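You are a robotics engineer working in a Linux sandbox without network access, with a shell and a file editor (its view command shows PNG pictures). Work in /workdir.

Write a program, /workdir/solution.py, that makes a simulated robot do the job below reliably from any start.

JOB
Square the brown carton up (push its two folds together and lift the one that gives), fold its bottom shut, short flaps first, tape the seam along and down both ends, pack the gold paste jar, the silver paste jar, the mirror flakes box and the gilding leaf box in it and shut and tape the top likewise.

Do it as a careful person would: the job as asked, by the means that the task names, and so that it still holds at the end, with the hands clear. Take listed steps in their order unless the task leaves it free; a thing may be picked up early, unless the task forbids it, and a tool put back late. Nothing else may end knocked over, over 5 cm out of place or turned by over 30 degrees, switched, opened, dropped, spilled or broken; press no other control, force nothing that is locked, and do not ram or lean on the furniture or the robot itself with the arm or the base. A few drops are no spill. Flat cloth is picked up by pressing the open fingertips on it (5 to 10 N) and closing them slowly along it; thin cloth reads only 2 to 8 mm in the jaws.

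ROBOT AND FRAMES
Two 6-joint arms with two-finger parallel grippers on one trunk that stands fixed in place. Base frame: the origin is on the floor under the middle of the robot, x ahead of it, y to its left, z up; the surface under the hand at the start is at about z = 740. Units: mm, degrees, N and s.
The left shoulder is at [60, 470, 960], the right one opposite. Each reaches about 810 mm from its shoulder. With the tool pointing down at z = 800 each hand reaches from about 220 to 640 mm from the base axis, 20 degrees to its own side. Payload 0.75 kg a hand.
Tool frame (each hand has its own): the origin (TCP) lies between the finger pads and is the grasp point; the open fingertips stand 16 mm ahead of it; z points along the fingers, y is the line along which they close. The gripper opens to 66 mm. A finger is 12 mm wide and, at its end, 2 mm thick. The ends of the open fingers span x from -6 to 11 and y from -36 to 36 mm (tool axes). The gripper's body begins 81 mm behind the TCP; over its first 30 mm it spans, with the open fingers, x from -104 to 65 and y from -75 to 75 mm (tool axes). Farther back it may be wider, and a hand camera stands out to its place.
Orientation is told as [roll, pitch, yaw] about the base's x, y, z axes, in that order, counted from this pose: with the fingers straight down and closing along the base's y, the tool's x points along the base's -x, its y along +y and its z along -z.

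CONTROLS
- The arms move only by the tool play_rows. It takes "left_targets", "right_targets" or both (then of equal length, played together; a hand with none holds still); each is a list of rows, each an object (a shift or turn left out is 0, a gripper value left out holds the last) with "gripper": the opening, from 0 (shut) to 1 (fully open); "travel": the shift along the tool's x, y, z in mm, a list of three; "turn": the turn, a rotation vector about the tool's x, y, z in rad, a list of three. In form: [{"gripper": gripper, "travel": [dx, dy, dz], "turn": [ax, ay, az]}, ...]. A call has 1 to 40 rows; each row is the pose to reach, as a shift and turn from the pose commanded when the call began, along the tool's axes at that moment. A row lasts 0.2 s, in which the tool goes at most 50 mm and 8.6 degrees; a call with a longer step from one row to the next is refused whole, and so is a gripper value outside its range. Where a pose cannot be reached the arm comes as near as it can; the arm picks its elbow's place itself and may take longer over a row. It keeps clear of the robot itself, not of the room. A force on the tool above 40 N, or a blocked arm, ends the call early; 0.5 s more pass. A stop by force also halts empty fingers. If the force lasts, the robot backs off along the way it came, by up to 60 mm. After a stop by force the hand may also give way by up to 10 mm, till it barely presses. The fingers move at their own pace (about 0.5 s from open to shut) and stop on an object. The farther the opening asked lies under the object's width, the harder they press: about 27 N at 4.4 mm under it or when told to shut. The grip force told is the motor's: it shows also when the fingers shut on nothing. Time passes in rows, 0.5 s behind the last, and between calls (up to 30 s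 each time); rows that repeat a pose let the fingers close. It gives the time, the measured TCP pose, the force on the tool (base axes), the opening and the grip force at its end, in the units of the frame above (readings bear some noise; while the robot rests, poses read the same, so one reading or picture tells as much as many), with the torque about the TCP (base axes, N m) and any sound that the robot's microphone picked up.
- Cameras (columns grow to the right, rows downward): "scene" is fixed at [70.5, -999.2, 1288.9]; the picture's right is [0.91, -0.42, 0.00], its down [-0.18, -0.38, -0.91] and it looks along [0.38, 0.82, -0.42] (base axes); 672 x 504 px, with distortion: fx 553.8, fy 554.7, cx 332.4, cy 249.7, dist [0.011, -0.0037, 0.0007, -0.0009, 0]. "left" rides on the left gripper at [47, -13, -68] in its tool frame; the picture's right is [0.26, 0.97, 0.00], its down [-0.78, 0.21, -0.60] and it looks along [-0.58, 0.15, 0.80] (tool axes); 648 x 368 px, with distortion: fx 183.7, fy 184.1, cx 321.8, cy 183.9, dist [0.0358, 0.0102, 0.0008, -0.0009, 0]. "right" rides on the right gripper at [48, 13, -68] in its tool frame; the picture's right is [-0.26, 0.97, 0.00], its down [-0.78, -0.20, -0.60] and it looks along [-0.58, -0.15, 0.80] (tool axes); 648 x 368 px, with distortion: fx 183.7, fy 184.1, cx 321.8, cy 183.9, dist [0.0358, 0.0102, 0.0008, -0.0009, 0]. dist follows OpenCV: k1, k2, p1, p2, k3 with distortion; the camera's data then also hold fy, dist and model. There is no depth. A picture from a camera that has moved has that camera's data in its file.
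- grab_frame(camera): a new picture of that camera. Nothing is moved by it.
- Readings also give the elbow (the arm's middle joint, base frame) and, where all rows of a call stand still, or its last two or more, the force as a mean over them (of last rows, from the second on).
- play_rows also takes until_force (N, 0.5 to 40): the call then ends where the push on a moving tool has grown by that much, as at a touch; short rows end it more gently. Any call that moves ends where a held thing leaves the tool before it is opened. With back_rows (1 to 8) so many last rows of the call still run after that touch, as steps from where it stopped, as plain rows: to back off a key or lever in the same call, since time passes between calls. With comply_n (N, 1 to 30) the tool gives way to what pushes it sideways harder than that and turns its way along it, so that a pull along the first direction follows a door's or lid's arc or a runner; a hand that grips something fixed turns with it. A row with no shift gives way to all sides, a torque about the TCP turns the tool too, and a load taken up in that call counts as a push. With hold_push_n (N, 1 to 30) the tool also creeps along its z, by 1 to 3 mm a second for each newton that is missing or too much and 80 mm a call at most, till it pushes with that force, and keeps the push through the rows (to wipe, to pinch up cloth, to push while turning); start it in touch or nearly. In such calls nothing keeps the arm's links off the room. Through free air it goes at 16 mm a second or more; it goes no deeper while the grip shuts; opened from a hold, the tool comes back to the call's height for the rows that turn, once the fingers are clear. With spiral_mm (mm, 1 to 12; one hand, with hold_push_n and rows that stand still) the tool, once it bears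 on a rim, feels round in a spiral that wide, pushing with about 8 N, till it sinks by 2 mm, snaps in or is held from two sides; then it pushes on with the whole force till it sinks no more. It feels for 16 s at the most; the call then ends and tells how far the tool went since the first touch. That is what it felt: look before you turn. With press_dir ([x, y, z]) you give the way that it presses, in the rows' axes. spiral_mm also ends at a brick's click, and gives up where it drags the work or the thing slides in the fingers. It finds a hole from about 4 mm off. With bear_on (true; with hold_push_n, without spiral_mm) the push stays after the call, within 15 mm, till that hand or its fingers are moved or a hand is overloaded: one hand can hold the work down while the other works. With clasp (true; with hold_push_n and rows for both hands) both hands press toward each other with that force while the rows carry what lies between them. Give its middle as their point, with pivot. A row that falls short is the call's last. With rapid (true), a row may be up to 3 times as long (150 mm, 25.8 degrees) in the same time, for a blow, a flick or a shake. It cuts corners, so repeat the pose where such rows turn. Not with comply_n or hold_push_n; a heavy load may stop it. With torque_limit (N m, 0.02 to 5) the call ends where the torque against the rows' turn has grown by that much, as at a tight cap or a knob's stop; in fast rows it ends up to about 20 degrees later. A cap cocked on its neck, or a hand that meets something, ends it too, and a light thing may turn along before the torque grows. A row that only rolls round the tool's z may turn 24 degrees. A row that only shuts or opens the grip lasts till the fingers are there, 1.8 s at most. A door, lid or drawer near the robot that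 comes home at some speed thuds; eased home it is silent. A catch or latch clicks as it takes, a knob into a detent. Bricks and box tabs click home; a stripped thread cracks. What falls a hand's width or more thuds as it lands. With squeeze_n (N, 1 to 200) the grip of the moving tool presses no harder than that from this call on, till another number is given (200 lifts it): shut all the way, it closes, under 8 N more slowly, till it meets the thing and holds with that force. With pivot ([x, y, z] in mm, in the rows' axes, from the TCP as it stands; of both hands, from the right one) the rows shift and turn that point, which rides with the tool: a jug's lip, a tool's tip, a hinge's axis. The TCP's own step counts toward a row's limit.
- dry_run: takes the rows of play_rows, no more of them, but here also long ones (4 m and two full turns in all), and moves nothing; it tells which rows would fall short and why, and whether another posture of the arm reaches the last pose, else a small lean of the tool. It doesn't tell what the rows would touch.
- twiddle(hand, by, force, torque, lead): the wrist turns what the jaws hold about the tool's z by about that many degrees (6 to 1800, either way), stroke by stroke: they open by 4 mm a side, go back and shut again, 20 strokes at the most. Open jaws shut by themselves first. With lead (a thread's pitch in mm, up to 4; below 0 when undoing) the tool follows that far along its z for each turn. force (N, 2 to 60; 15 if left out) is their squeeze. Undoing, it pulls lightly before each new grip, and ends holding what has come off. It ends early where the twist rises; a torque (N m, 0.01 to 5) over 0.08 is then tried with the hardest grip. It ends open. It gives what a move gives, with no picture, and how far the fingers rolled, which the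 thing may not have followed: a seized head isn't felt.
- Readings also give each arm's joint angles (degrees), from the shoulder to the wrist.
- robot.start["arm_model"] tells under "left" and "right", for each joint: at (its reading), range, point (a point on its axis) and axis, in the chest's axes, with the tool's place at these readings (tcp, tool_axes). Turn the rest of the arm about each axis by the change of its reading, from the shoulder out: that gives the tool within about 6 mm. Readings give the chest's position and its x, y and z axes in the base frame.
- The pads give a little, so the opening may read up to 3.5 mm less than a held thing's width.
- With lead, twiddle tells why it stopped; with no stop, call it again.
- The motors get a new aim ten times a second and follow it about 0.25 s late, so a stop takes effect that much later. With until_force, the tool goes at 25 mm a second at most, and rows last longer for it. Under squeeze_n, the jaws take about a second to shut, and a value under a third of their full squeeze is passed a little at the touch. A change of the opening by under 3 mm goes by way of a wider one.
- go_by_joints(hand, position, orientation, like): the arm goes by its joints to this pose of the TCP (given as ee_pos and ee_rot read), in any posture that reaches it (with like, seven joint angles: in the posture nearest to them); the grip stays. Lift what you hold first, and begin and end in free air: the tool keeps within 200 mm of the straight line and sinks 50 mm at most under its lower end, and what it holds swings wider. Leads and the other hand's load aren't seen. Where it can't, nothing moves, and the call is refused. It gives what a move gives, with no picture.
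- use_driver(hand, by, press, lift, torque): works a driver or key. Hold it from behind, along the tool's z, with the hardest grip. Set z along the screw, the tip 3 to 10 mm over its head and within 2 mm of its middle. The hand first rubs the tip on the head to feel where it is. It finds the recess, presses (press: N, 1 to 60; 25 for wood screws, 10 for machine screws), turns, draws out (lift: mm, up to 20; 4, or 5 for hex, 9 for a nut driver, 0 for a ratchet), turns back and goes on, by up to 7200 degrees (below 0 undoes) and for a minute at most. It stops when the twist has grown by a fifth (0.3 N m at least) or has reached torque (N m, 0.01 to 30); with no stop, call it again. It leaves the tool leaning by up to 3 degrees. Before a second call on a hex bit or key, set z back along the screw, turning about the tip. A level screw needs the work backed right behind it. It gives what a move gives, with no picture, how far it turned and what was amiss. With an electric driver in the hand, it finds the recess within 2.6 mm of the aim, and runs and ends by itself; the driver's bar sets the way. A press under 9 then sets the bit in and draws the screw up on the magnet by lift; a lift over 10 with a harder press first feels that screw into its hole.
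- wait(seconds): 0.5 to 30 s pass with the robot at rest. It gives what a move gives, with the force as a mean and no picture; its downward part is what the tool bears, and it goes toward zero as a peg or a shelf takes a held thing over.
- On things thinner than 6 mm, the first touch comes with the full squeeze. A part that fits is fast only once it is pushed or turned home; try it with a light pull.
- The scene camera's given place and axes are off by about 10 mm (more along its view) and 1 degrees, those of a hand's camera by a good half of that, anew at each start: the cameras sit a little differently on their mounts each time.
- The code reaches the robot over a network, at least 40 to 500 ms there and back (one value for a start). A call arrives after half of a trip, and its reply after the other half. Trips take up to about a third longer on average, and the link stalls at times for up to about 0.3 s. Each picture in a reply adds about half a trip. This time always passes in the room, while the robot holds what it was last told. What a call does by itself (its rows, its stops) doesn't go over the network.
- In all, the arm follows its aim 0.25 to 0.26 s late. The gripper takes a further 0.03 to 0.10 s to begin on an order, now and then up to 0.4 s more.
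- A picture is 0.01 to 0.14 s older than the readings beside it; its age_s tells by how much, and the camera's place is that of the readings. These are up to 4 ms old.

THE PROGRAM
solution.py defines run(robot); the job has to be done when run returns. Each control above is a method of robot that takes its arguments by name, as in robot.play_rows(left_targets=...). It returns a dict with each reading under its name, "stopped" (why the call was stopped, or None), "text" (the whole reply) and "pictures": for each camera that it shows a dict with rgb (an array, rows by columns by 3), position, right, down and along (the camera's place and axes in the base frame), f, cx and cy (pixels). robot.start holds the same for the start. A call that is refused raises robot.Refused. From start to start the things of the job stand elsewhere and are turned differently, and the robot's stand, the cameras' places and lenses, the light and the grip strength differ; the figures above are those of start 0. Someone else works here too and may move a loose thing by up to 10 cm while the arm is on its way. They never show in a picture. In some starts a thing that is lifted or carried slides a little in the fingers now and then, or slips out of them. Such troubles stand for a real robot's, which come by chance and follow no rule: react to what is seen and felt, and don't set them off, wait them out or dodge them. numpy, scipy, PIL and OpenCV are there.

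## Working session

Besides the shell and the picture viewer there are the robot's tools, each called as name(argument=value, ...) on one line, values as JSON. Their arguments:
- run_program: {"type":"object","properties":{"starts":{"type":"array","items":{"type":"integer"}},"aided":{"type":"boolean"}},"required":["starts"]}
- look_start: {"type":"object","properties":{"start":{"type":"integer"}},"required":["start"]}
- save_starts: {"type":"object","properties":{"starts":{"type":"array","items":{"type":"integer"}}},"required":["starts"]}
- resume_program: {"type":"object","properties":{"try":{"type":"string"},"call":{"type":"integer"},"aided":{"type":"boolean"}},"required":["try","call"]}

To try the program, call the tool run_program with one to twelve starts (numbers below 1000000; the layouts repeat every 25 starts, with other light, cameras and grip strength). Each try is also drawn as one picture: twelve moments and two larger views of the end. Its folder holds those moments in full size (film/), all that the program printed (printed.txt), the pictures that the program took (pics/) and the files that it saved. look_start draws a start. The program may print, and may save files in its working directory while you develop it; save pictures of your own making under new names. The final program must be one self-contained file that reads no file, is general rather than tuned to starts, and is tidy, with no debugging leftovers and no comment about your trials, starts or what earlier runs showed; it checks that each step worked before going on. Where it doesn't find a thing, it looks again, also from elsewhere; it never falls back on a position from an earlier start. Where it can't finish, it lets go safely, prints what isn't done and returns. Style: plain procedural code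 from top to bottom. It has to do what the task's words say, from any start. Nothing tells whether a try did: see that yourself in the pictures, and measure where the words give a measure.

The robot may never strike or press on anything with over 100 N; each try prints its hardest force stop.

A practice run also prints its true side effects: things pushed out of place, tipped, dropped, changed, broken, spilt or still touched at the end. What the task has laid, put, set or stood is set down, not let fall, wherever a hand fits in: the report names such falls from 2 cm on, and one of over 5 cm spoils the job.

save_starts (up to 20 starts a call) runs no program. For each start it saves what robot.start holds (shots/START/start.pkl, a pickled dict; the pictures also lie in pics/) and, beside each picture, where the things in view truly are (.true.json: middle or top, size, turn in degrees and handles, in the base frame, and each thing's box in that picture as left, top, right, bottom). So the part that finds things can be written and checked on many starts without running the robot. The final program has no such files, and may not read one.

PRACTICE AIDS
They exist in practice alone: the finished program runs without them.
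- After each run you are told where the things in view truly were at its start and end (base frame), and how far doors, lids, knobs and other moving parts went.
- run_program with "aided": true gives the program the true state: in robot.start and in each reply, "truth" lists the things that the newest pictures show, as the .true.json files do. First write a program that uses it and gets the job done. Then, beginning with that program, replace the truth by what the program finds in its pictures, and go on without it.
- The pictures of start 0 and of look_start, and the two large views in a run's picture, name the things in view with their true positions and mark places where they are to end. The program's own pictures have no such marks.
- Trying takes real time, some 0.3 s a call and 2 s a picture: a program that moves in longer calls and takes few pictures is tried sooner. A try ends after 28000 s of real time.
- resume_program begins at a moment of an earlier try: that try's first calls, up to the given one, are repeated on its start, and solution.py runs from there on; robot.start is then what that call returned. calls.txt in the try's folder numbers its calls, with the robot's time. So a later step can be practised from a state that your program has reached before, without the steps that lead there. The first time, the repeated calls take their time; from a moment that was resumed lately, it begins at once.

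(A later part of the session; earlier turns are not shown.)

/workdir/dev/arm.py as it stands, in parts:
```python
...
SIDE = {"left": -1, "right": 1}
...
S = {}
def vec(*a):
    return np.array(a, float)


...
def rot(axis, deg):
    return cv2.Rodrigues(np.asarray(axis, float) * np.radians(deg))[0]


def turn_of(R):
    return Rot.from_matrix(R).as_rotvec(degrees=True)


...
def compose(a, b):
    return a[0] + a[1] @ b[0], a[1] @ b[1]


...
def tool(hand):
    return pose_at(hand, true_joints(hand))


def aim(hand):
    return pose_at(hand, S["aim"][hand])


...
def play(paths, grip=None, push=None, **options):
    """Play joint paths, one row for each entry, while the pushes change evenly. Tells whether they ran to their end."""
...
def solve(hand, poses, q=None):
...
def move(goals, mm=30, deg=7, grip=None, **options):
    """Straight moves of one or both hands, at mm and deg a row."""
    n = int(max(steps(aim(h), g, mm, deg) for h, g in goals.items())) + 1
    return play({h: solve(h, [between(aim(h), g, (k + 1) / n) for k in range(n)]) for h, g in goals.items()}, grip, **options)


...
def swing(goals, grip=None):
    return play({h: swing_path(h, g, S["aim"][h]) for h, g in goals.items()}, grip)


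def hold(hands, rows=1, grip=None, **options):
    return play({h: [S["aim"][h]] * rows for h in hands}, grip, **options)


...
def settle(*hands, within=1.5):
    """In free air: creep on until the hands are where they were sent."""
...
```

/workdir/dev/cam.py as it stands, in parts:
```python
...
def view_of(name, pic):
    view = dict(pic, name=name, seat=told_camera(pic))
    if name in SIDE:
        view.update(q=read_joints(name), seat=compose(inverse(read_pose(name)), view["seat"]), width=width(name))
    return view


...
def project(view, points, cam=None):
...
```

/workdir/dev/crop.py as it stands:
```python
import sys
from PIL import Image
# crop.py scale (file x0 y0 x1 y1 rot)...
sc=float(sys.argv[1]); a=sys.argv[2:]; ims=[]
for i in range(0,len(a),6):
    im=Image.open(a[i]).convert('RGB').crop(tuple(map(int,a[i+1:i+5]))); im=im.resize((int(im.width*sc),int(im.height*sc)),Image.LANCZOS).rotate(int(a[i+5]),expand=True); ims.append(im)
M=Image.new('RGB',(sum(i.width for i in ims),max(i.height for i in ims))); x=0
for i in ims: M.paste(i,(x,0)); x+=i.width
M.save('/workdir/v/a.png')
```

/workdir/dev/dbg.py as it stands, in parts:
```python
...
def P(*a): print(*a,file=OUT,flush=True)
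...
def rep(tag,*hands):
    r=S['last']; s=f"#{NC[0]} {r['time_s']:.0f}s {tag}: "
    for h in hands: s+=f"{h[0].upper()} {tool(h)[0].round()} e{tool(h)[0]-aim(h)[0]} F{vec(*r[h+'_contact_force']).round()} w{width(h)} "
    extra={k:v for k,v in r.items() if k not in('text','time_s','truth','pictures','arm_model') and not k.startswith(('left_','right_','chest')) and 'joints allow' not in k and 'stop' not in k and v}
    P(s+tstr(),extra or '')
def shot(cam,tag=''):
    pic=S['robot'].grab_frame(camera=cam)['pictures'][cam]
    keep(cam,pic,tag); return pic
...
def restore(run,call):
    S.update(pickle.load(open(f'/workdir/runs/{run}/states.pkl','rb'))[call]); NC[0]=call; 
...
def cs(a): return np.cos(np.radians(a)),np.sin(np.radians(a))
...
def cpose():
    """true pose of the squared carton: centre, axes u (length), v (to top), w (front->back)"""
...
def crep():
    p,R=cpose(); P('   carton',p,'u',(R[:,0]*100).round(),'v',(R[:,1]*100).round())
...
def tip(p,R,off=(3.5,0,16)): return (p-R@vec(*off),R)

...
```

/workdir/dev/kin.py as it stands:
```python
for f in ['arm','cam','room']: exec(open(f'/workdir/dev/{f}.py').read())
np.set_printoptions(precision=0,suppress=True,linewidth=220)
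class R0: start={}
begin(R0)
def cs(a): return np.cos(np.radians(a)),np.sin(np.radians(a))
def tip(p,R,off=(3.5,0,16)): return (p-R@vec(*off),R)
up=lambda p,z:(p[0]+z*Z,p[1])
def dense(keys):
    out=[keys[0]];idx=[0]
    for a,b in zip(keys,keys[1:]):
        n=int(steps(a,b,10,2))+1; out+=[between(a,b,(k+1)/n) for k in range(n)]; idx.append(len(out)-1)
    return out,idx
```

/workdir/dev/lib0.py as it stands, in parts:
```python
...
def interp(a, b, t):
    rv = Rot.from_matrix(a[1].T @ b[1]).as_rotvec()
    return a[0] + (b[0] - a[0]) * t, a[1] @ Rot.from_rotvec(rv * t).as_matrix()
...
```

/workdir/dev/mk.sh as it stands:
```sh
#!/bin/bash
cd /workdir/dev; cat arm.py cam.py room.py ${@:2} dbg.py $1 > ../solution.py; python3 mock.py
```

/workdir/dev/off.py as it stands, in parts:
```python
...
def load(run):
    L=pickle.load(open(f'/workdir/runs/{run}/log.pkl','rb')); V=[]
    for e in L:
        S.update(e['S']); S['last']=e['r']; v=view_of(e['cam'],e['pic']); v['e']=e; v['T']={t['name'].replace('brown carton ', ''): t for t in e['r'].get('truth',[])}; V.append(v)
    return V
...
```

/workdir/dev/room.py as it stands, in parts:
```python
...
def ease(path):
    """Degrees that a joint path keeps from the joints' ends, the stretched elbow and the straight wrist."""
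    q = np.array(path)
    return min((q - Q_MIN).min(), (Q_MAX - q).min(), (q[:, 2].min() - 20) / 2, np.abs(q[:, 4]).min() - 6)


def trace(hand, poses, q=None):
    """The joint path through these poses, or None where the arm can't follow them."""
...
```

resume_program(try="035_start7", call=170, aided=true)

```text
start 7: the program ran to its end; ended at 441 s after 20 calls; force stops 0; side effects: none; picture: runs/036_start7/film.png
truly, at the start (base frame, mm): brown carton middle [355.0, -29.0, 742.0], turned -97.0 degrees; gold paste jar middle [338.0, 167.0, 758.0], turned 19.0 degrees; brown carton inside top [315.0, -24.0, 813.0], turned -97.0 degrees; silver paste jar middle [446.0, 137.0, 758.0], turned -123.0 degrees; mirror flakes box middle [610.0, 169.0, 757.0], turned 85.0 degrees; gilding leaf box middle [431.0, 245.0, 754.0], turned -179.0 degrees; brown carton left wall middle [358.0, 1.0, 748.0], turned to 2.0 degrees (shut 90.0, open 0.0); brown carton left bottom flap middle [281.0, 10.0, 748.0], turned to 0.0 degrees (shut 90.0, open 0.0); brown carton front bottom flap middle [274.0, -19.0, 742.0], turned to 0.0 degrees (shut 90.0, open 0.0); brown carton left top flap middle [435.0, -8.0, 748.0], turned to 0.0 degrees (shut 90.0, open 0.0); brown carton front top flap middle [435.0, -38.0, 742.0], turned to 0.0 degrees (shut 90.0, open 0.0); brown carton back wall middle [338.0, -167.0, 751.0], turned to 178.0 degrees (shut 90.0, open 0.0); brown carton back bottom flap middle [257.0, -158.0, 751.0], turned to 0.0 degrees (shut 90.0, open 0.0); brown carton back top flap middle [419.0, -177.0, 751.0], turned to 0.0 degrees (shut 90.0, open 0.0)
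truly, at the end (base frame, mm): brown carton middle [369.0, -94.0, 856.0], turned -13.0 degrees; gold paste jar middle [519.0, 256.0, 758.0], turned 19.0 degrees; brown carton inside top [385.0, -24.0, 896.0], turned -13.0 degrees; silver paste jar middle [589.0, 261.0, 758.0], turned -123.0 degrees; mirror flakes box middle [610.0, 169.0, 757.0], turned 85.0 degrees; gilding leaf box middle [431.0, 245.0, 754.0], turned -179.0 degrees; brown carton front bottom flap middle [377.0, -59.0, 902.0], turned to 90.2 degrees (shut 90.0, open 0.0); brown carton back bottom flap middle [394.0, 11.0, 902.0], turned to 90.2 degrees (shut 90.0, open 0.0); brown carton right bottom flap middle [450.0, -38.0, 898.0], turned to 89.9 degrees (shut 90.0, open 0.0); brown carton left bottom flap middle [321.0, -9.0, 898.0], turned to 89.9 degrees (shut 90.0, open 0.0); brown carton back wall middle [403.0, 46.0, 856.0], turned to 90.7 degrees (shut 90.0, open 0.0); brown carton left wall middle [286.0, -1.0, 856.0], turned to 89.3 degrees (shut 90.0, open 0.0); brown carton right wall middle [485.0, -47.0, 856.0], turned to 89.3 degrees (shut 90.0, open 0.0); brown carton front top flap middle [368.0, -97.0, 775.0], turned to -5.8 degrees (shut 90.0, open 0.0); brown carton back top flap middle [402.0, 42.0, 775.0], turned to 6.1 degrees (shut 90.0, open 0.0); brown carton left top flap middle [286.0, -1.0, 779.0], turned to 0.0 degrees (shut 90.0, open 0.0)
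truly, parts that move: brown carton left wall turns from 90 (shut) to 0 (open) degrees: 2 at the start, 2 to 89.3 on the way, 89.3 at the end; brown carton left bottom flap turns from 90 (shut) to 0 (open) degrees: 0 at the start, 0 to 90 on the way, 89.9 at the end; brown carton front bottom flap turns from 90 (shut) to 0 (open) degrees: 0 at the start, 0 to 90.3 on the way, 90.2 at the end; brown carton left top flap turns from 90 (shut) to 0 (open) degrees: 0 at the start, 0 to 0 on the way, 0 at the end; brown carton front top flap turns from 90 (shut) to 0 (open) degrees: 0 at the start, -7.1 to 0 on the way, -5.8 at the end; brown carton back wall turns from 90 (shut) to 0 (open) degrees: 178 at the start, 90.7 to 178 on the way, 90.7 at the end; brown carton back bottom flap turns from 90 (shut) to 0 (open) degrees: 0 at the start, 0 to 90.3 on the way, 90.2 at the end; brown carton back top flap turns from 90 (shut) to 0 (open) degrees: 0 at the start, 0 to 12.8 on the way, 6.1 at the end
```

```bash
cd /workdir; cut -c1-250 runs/036_start7/out.txt; set -- runs/036_start7/s1*png; python3 dev/crop.py 1.8 $1 250 130 500 350 0 $2 100 0 550 300 180
```

```text
#172 away: turn [ 1. -0. -6.] roller [-161.   -2.   45.] e [-0. -1. -1.] F [-1.  1. -7.] 22.0 [ 411. -114.  905.] l90,f90,b90 T:l0,r-0,f-6,b9   
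#175 over: turn [ 3.  2. -5.] roller [381. -96. -24.] e [-1. -0. -1.] F [ 1. -0. -1.] 22.0 [ 411. -114.  905.] l90,f90,b90 T:l0,r-0,f-6,b9   
#177 down: turn [ 3. -8. -4.] roller [ 379.  -94. -136.] e [-0. -1.  0.] F [-5. -7. 10.] 22.0 [ 411. -114.  905.] l90,f90,b90 T:l0,r-0,f-6,b9   
{'name': 'red tape gun', 'centre': [434.0, -452.0, 769.0], 'size': [307.0, 125.0, 58.0], 'yaw': 15.0, 'tilt': 0, 'foot_top_z': [740.0, 798.0], 'handles': [[348.0, -493.0, 769.0]]}
   carton [ 408.4 -115.8  856. ] u [ 65. -76.   0.] v [  -0.   -0. -100.]
#189 440s dragged: L [372.  44. 919.] e[ 2.  -0.2 -2. ] F[ 7. -7.  3.] w0.0 R [390. -85. 922.] e[-0.4 -1.   0.7] F[-4. -6.  5.] w0.0 ton[370, -93, 856] y-14 t90 wall 89.3 B:l90,r90,f90,b90 T:l0,f-7,b13  
   carton [387.2 -23.7 855.5] u [ 97. -23.   0.] v [  -0.   -1. -100.]
   carton [385.7 -24.  856.3] u [ 97. -22.  -0.] v [  -0.    0. -100.]
real 52 calls 190
```

View /workdir/v/a.png

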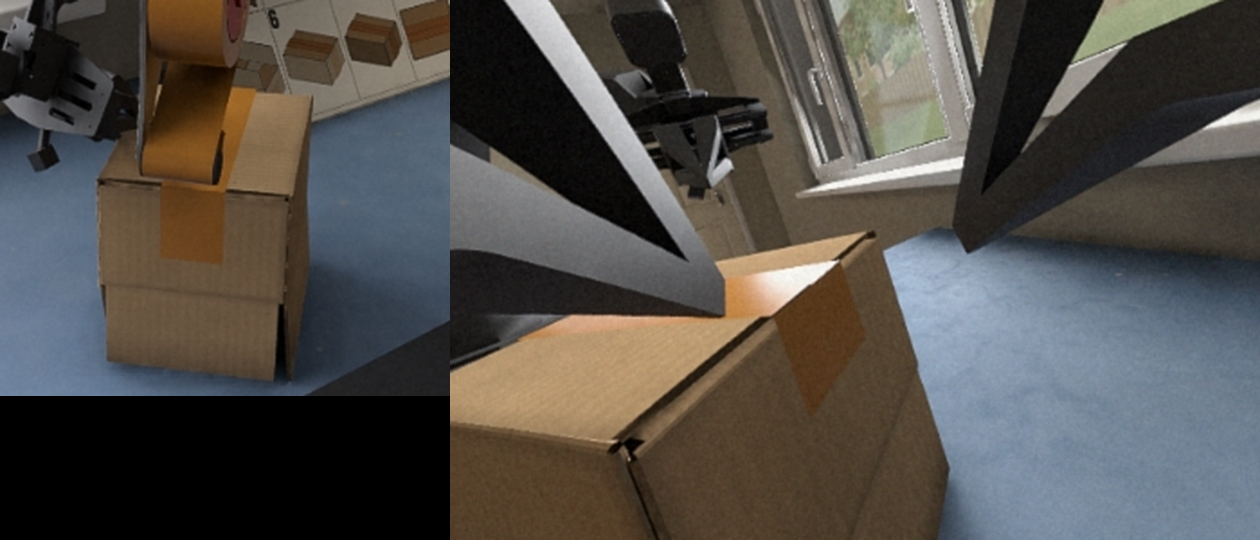

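```bash
cd /workdir/dev
cat > e28.py <<'E'
def experiment():
    restore('036_start7',190); B=('left','right')
    c0,F=vec(385.7,-24,850),rot(Z,-13); a,b=F[:,0],F[:,1]
    def at(th,sg,gap=0,lift=None):
        T=rot(b,sg*th); low=min((T@(a*x+Z*z))[2] for x in(-104,104) for z in(-110,55.3))
        c=vec(*c0[:2],740-low+(12 if lift is None else lift)); be=np.interp(th,[0,180],[22,-32]); out={}
        for h in B:
            d=b*SIDE[h]; m=T@Z; co,s=cs(be); z_=d*co-m*s; x_=-m*co-d*s
            out[h]=tip(c-d*(73.4+gap+5.5*abs(s)),np.column_stack([x_,np.cross(z_,x_),z_]))
        return out
    ths=np.arange(0,181,4)
    E={sg:[trace(h,[at(t,sg)[h] for t in ths]) for h in B] for sg in(1,-1)}
    sg=max(E,key=lambda s:min(ease(q) if q else -99 for q in E[s])); P(sg,[(ease(q),q[0],q[-1]) for q in E[sg]])
    move({h:(aim(h)[0]-60*SIDE[h]*b,aim(h)[1]) for h in B}); swing(at(0,sg,35,30),{h:1 for h in B}); move(at(0,sg,10,0)); settle(*B)
    move(at(0,sg,0,0),mm=3); hold(B,3,push={h:12*b*SIDE[h] for h in B}); rep('clasp',*B)
    C0=cpose(); move(at(0,sg),mm=5)
    for k in range(0,45,9):
        play({h:solve(h,[at(t,sg)[h] for t in ths[k+1:k+10]]) for h in B}); rep(f'turn{ths[k+9]}',*B)
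        C=cpose(); mid=sum(compose(tool(h),(vec(3.5,0,16),np.eye(3)))[0] for h in B)/2; P('    ',turn_of(C[1]@C0[1].T@rot(b,-sg*ths[k+9]))@F,(mid-C[0])@C[1])
    move(at(180,sg,0,0),mm=3); rep('down',*B); move(at(180,sg,20,0),mm=5,push={h:0*Z for h in B}); crep(); move(at(180,sg,60,130)); shot('scene')
E
./mk.sh e28.py; head -1 /tmp/mock/out.txt
```

```text
mock ok
1 [(np.float64(20.010068664795526), array([  30.8,   39.6,   94.4,   84.7,   62.6, -128.9]), array([32.4, 43.8, 92.8, 78. , 55. , 53.1])), (np.float64(20.370033022328016), array([  34.4,   25. ,  126.6,  123.6,   49.2, -154.6]), array([ 36. ,  30.9, 123.9, 121.9,  41.3,  25.3]))]
```

resume_program(try="036_start7", call=190, aided=true)

```text
start 7: the program ran to its end; ended at 468 s after 15 calls; force stops 0; side effects: none; picture: runs/037_start7/film.png
truly, at the start (base frame, mm): brown carton middle [355.0, -29.0, 742.0], turned -97.0 degrees; gold paste jar middle [338.0, 167.0, 758.0], turned 19.0 degrees; brown carton inside top [315.0, -24.0, 813.0], turned -97.0 degrees; silver paste jar middle [446.0, 137.0, 758.0], turned -123.0 degrees; mirror flakes box middle [610.0, 169.0, 757.0], turned 85.0 degrees; gilding leaf box middle [431.0, 245.0, 754.0], turned -179.0 degrees; brown carton left wall middle [358.0, 1.0, 748.0], turned to 2.0 degrees (shut 90.0, open 0.0); brown carton left bottom flap middle [281.0, 10.0, 748.0], turned to 0.0 degrees (shut 90.0, open 0.0); brown carton front bottom flap middle [274.0, -19.0, 742.0], turned to 0.0 degrees (shut 90.0, open 0.0); brown carton left top flap middle [435.0, -8.0, 748.0], turned to 0.0 degrees (shut 90.0, open 0.0); brown carton front top flap middle [435.0, -38.0, 742.0], turned to 0.0 degrees (shut 90.0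, open 0.0); brown carton back wall middle [338.0, -167.0, 751.0], turned to 178.0 degrees (shut 90.0, open 0.0); brown carton back bottom flap middle [257.0, -158.0, 751.0], turned to 0.0 degrees (shut 90.0, open 0.0); brown carton back top flap middle [419.0, -177.0, 751.0], turned to 0.0 degrees (shut 90.0, open 0.0)
truly, at the end (base frame, mm): brown carton middle [369.0, -94.0, 787.0], turned 167.0 degrees; gold paste jar middle [519.0, 256.0, 758.0], turned 19.0 degrees; silver paste jar middle [589.0, 261.0, 758.0], turned -123.0 degrees; mirror flakes box middle [610.0, 169.0, 757.0], turned 85.0 degrees; gilding leaf box middle [435.0, 255.0, 754.0], turned -179.0 degrees; brown carton front top flap middle [368.0, -98.0, 869.0], turned to -5.7 degrees (shut 90.0, open 0.0); brown carton back top flap middle [399.0, 43.0, 869.0], turned to 6.0 degrees (shut 90.0, open 0.0); brown carton back wall middle [400.0, 46.0, 787.0], turned to 90.7 degrees (shut 90.0, open 0.0); brown carton left top flap middle [484.0, -47.0, 865.0], turned to 0.0 degrees (shut 90.0, open 0.0); brown carton right top flap middle [285.0, -1.0, 865.0], turned to -0.0 degrees (shut 90.0, open 0.0); brown carton front bottom flap middle [377.0, -59.0, 742.0], turned to 90.1 degrees (shut 90.0, open 0.0); brown carton back bottom flap middle [392.0, 11.0, 742.0], turned to 90.1 degrees (shut 90.0, open 0.0); brown carton left wall middle [484.0, -47.0, 787.0], turned to 89.3 degrees (shut 90.0, open 0.0); brown carton right wall middle [285.0, -1.0, 787.0], turned to 89.3 degrees (shut 90.0, open 0.0); brown carton left bottom flap middle [449.0, -39.0, 746.0], turned to 89.8 degrees (shut 90.0, open 0.0); red tape gun middle [434.0, -452.0, 769.0], turned 15.0 degrees
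truly, parts that move: brown carton left wall turns from 90 (shut) to 0 (open) degrees: 2 at the start, 2 to 89.3 on the way, 89.3 at the end; brown carton left bottom flap turns from 90 (shut) to 0 (open) degrees: 0 at the start, 0 to 90 on the way, 89.8 at the end; brown carton front bottom flap turns from 90 (shut) to 0 (open) degrees: 0 at the start, 0 to 90.3 on the way, 90.1 at the end; brown carton left top flap turns from 90 (shut) to 0 (open) degrees: 0 at the start, 0 to 0 on the way, 0 at the end; brown carton front top flap turns from 90 (shut) to 0 (open) degrees: 0 at the start, -7.1 to 0 on the way, -5.7 at the end; brown carton back wall turns from 90 (shut) to 0 (open) degrees: 178 at the start, 90.7 to 178 on the way, 90.7 at the end; brown carton back bottom flap turns from 90 (shut) to 0 (open) degrees: 0 at the start, 0 to 90.3 on the way, 90.1 at the end; brown carton back top flap turns from 90 (shut) to 0 (open) degrees: 0 at the start, 0 to 12.8 on the way, 6 at the end
```

```bash
cd /workdir; tail -n +2 runs/037_start7/out.txt | cut -c1-250; set -- runs/037_start7/s[12]*png; python3 dev/crop.py 1.3 $1 150 50 550 400 0
```

```text
#195 449s clasp: L [407.  64. 859.] e[ 1.4  0.9 -0.6] F[ 0. 14.  4.] w65.5 R [ 366. -111.  860.] e[0.4 0.  0.8] F[ -9. -15.   6.] w65.9 ton[370, -92, 856] y-13 t90 wall 89.3 B:l90,f90,b90 T:l0,r-0,f-6,b6  
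#197 453s turn36: L [410.  63. 906.] e[ 0.6  0.7 -1.4] F[-3. 14.  2.] w65.5 R [ 369. -112.  907.] e[-0.1 -0.2 -0. ] F[ -6. -13.   3.] w65.9 ton[373, -93, 907] y-13 t90 wall 89.3 B:l90,f90,b90 T:l0,r-0,f-6,b6  
     [ 0.3 -0.2 -0. ] [ 0.4  6.4 -1. ]
#198 455s turn72: L [409.  63. 884.] e[ 0.3  1.1 -1.9] F[5. 9. 1.] w65.5 R [ 369. -112.  886.] e[-0.3 -0.1  0.3] F[ 0. -9.  2.] w65.9 ton[375, -94, 887] y-12 t90 wall 89.3 B:l90,f90,b90 T:l0,r-0,f-6,b6  
     [ 0.2  0.  -0.4] [ 0.3  6.7 -1.1]
#199 458s turn108: L [406.  66. 866.] e[-0.3  1.5 -2. ] F[ 9.  7. -8.] w65.5 R [ 366. -113.  869.] e[-0.1 -0.   0.7] F[ 2. -8. -8.] w65.9 ton[376, -94, 867] y166 t90 wall 89.3 B:l90,f90,b90 T:l0,r-0,f-6,b6  
     [-0.1 -0.4 -0.3] [ 0.8  7.  -0.9]
#200 460s turn144: L [405.  67. 858.] e[ 0.1  1.1 -2.3] F[ 1. 13. -6.] w65.5 R [ 363. -113.  861.] e[-0.2 -0.   0.9] F[ -4. -12.  -5.] w65.9 ton[374, -94, 853] y167 t90 wall 89.3 B:l90,f90,b90 T:l0,r-0,f-6,b6  
     [-0.5  0.1 -0.7] [ 0.9  7.  -0.9]
#201 463s turn180: L [405.  66. 810.] e[-1.   0.6 -2.7] F[-6. 15.  2.] w65.5 R [ 366. -114.  812.] e[ 0.7 -0.9 -0.9] F[ -7. -14.   3.] w65.9 ton[371, -93, 798] y167 t90 wall 89.3 B:l90,f90,b90 T:l0,r-0,f-6,b6  
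     [-0.2  0.1  0.1] [ 0.7  7.2 -1.4]
#202 464s down: L [406.  65. 801.] e[-0.8  0.1 -0.2] F[-5. 16.  7.] w65.5 R [ 366. -115.  802.] e[ 1.1 -1.2  0.7] F[ -8. -16.   6.] w65.9 ton[371, -94, 788] y167 t90 wall 89.3 B:l90,f90,b90 T:l0,r-0,f-6,b6  
   carton [384.6 -24.  787.3] u [-97.  23.  -0.] v [ -0.  -0. 100.]
real 29 calls 205
```

View /workdir/v/a.png

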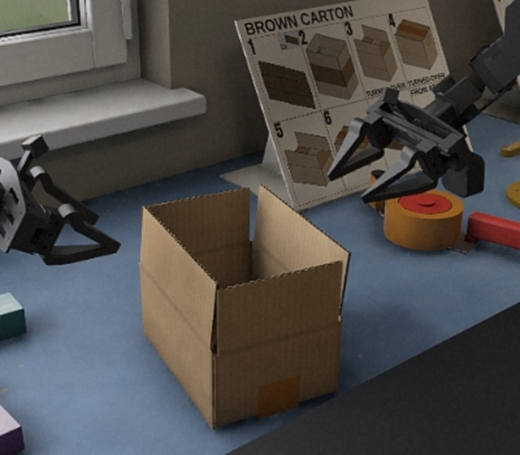

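```bash
cd /workdir/dev
cat > lay.py <<'E'
import json,glob,numpy as np,cv2
def things(n):
    T={}
    for f in glob.glob(f'/workdir/shots/{n}/pics/*.true.json'):
        for t in json.load(open(f))['things']: T[t['name']]=t
    return T
if __name__=='__main__':
    k=.2; W,H=240,150; M=np.full((H*5,W*5,3),255,np.uint8)
    for n in range(25):
        im=M[n//5*H:n//5*H+H,n%5*W:n%5*W+W]; T=things(n)
        px=lambda p:np.stack([(420-p[...,1])*k,(780-p[...,0])*k],-1).astype(np.int32)
        def box(t,x0,x1,y0,y1,col):
            a=np.radians(t['yaw']); R=np.array([[np.cos(a),-np.sin(a)],[np.sin(a),np.cos(a)]])
            cv2.fillPoly(im,[px(np.array([[x0,y0],[x1,y0],[x1,y1],[x0,y1]])@R.T+t['centre'][:2])],col)
        for s in(1,-1): cv2.circle(im,tuple(map(int,px(np.array([60,470*s])))),int(590*k),(200,200,200),1)
        box(T['brown carton'],-100,241,-117,117,(120,170,220))
        for nm,col in(('gold paste jar',(0,200,230)),('silver paste jar',(130,130,130)),('mirror flakes box',(160,160,0)),('gilding leaf box',(200,0,160)),('red tape gun',(0,0,230)),('mirror ring',(0,120,0))):
            if nm in T:
                t=T[nm]; a,b=np.array(t['size'][:2])/2
                if 'jar' in nm or 'ring' in nm: cv2.circle(im,tuple(map(int,px(np.array(t['centre'][:2])))),int(a*k),col,-1)
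                else: box(t,-a,a,-b,b,col)
        cv2.drawMarker(im,tuple(map(int,px(np.array([380,0])))),(0,0,0),0,8); cv2.putText(im,str(n),(2,12),0,.4,(0,0,0)); cv2.rectangle(im,(0,0),(W,H),(0,0,0))
    cv2.imwrite('/workdir/v/a.png',M)
E
python3 lay.py
```

```text
Traceback (most recent call last):
  File "/workdir/dev/lay.py", line 16, in <module>
    box(T['brown carton'],-100,241,-117,117,(120,170,220))
        ~^^^^^^^^^^^^^^^^
KeyError: 'brown carton'
```

View /workdir/v/a.png

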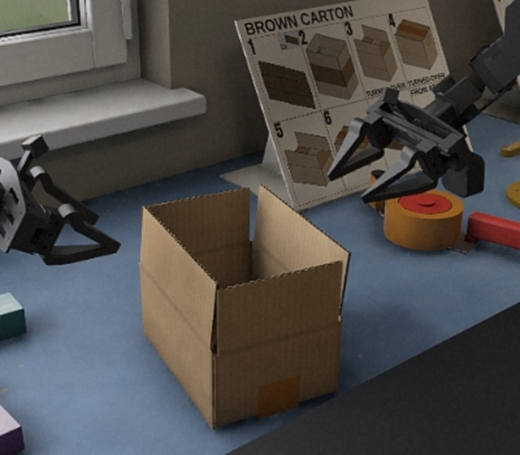

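```bash
cd /workdir/dev; python3 - <<'E'
s=open('lay.py').read()
s=s.replace("    return T\n","""    if 'brown carton' not in T:
        t,b=[np.array(T[f'brown carton back {e} flap']['pivot']) for e in('top','bottom')]; v=(t-b)/np.linalg.norm(t-b); u=np.array([v[1],-v[0],0])
        T['brown carton']=dict(centre=list((t+b)/2-140*u),yaw=np.degrees(np.arctan2(u[1],u[0])))
    return T
""")
open('lay.py','w').write(s)
E
python3 lay.py
```

```text
(no output)
```

View /workdir/v/a.png

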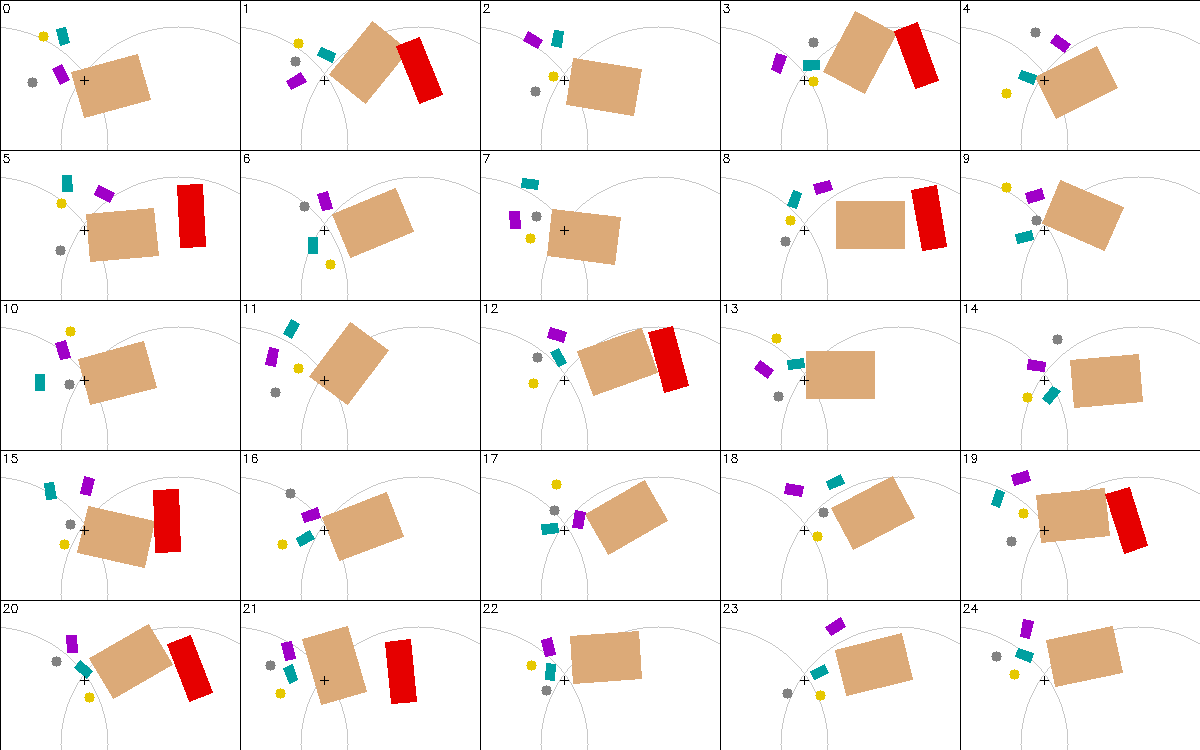

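```bash
cd /workdir/dev; cat > a12.py <<'E'
exec(open('kin.py').read()); import pickle
k=.2; W,H=260,170; M=np.zeros((H*5,W*5,3),np.uint8)
gy,gx=np.meshgrid(550-np.arange(W)/k,950-np.arange(H)/k)
for n in range(25):
    S['last']=st=pickle.load(open(f'/workdir/shots/{n}/start.pkl','rb')); v=view_of('scene',st['pictures']['scene'])
    uv=project(v,np.stack([gx,gy,0*gx+740],-1)).astype(np.float32); im=cv2.remap(cv2.GaussianBlur(v['rgb'][...,::-1],(0,0),1),uv[...,0],uv[...,1],cv2.INTER_LINEAR)
    im=np.clip(im*1.4,0,255).astype(np.uint8)
    for y in(0,200,400): 
        for x in(200,400,600,800): cv2.circle(im,(int((550-y)*k),int((950-x)*k)),1,(0,255,0),-1)
    cv2.putText(im,str(n),(2,12),0,.4,(255,255,255)); M[n//5*H:n//5*H+H,n%5*W:n%5*W+W]=im
cv2.imwrite('/workdir/v/a.png',M)
E
python3 a12.py
```

```text
(no output)
```

View /workdir/v/a.png

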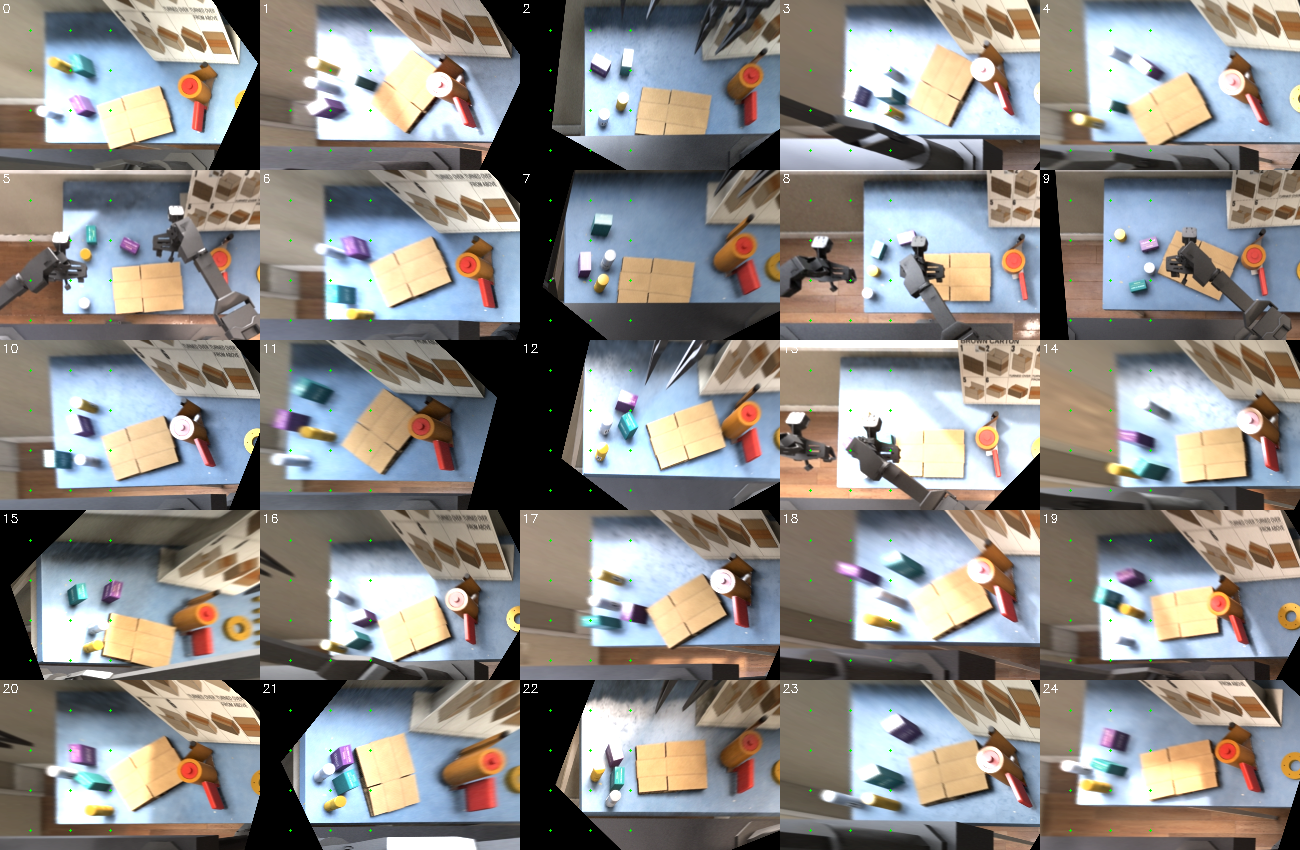

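```bash
cd /workdir; ls; ls dev
```

```text
__pycache__
dev
pics
runs
shots
solution.py
start0
v
a1.py
a10.py
a11.py
a12.py
a2.py
a3.py
a4.py
a5.py
a6.py
a7.py
a8.py
a9.py
arm.py
cam.py
crop.py
dbg.py
e1.py
e10.py
e11.py
e12.py
e13.py
e14.py
e15.py
e16.py
e17.py
e18.py
e19.py
e2.py
e20.py
e21.py
e22.py
e23.py
e24.py
e25.py
e26.py
e27.py
e28.py
e3.py
e4.py
e5.py
e6.py
e7.py
e8.py
e9.py
kin.py
lay.py
lib0.py
mk.sh
mock.py
mont.py
off.py
p1.py
rd.py
room.py
vis0.py
```

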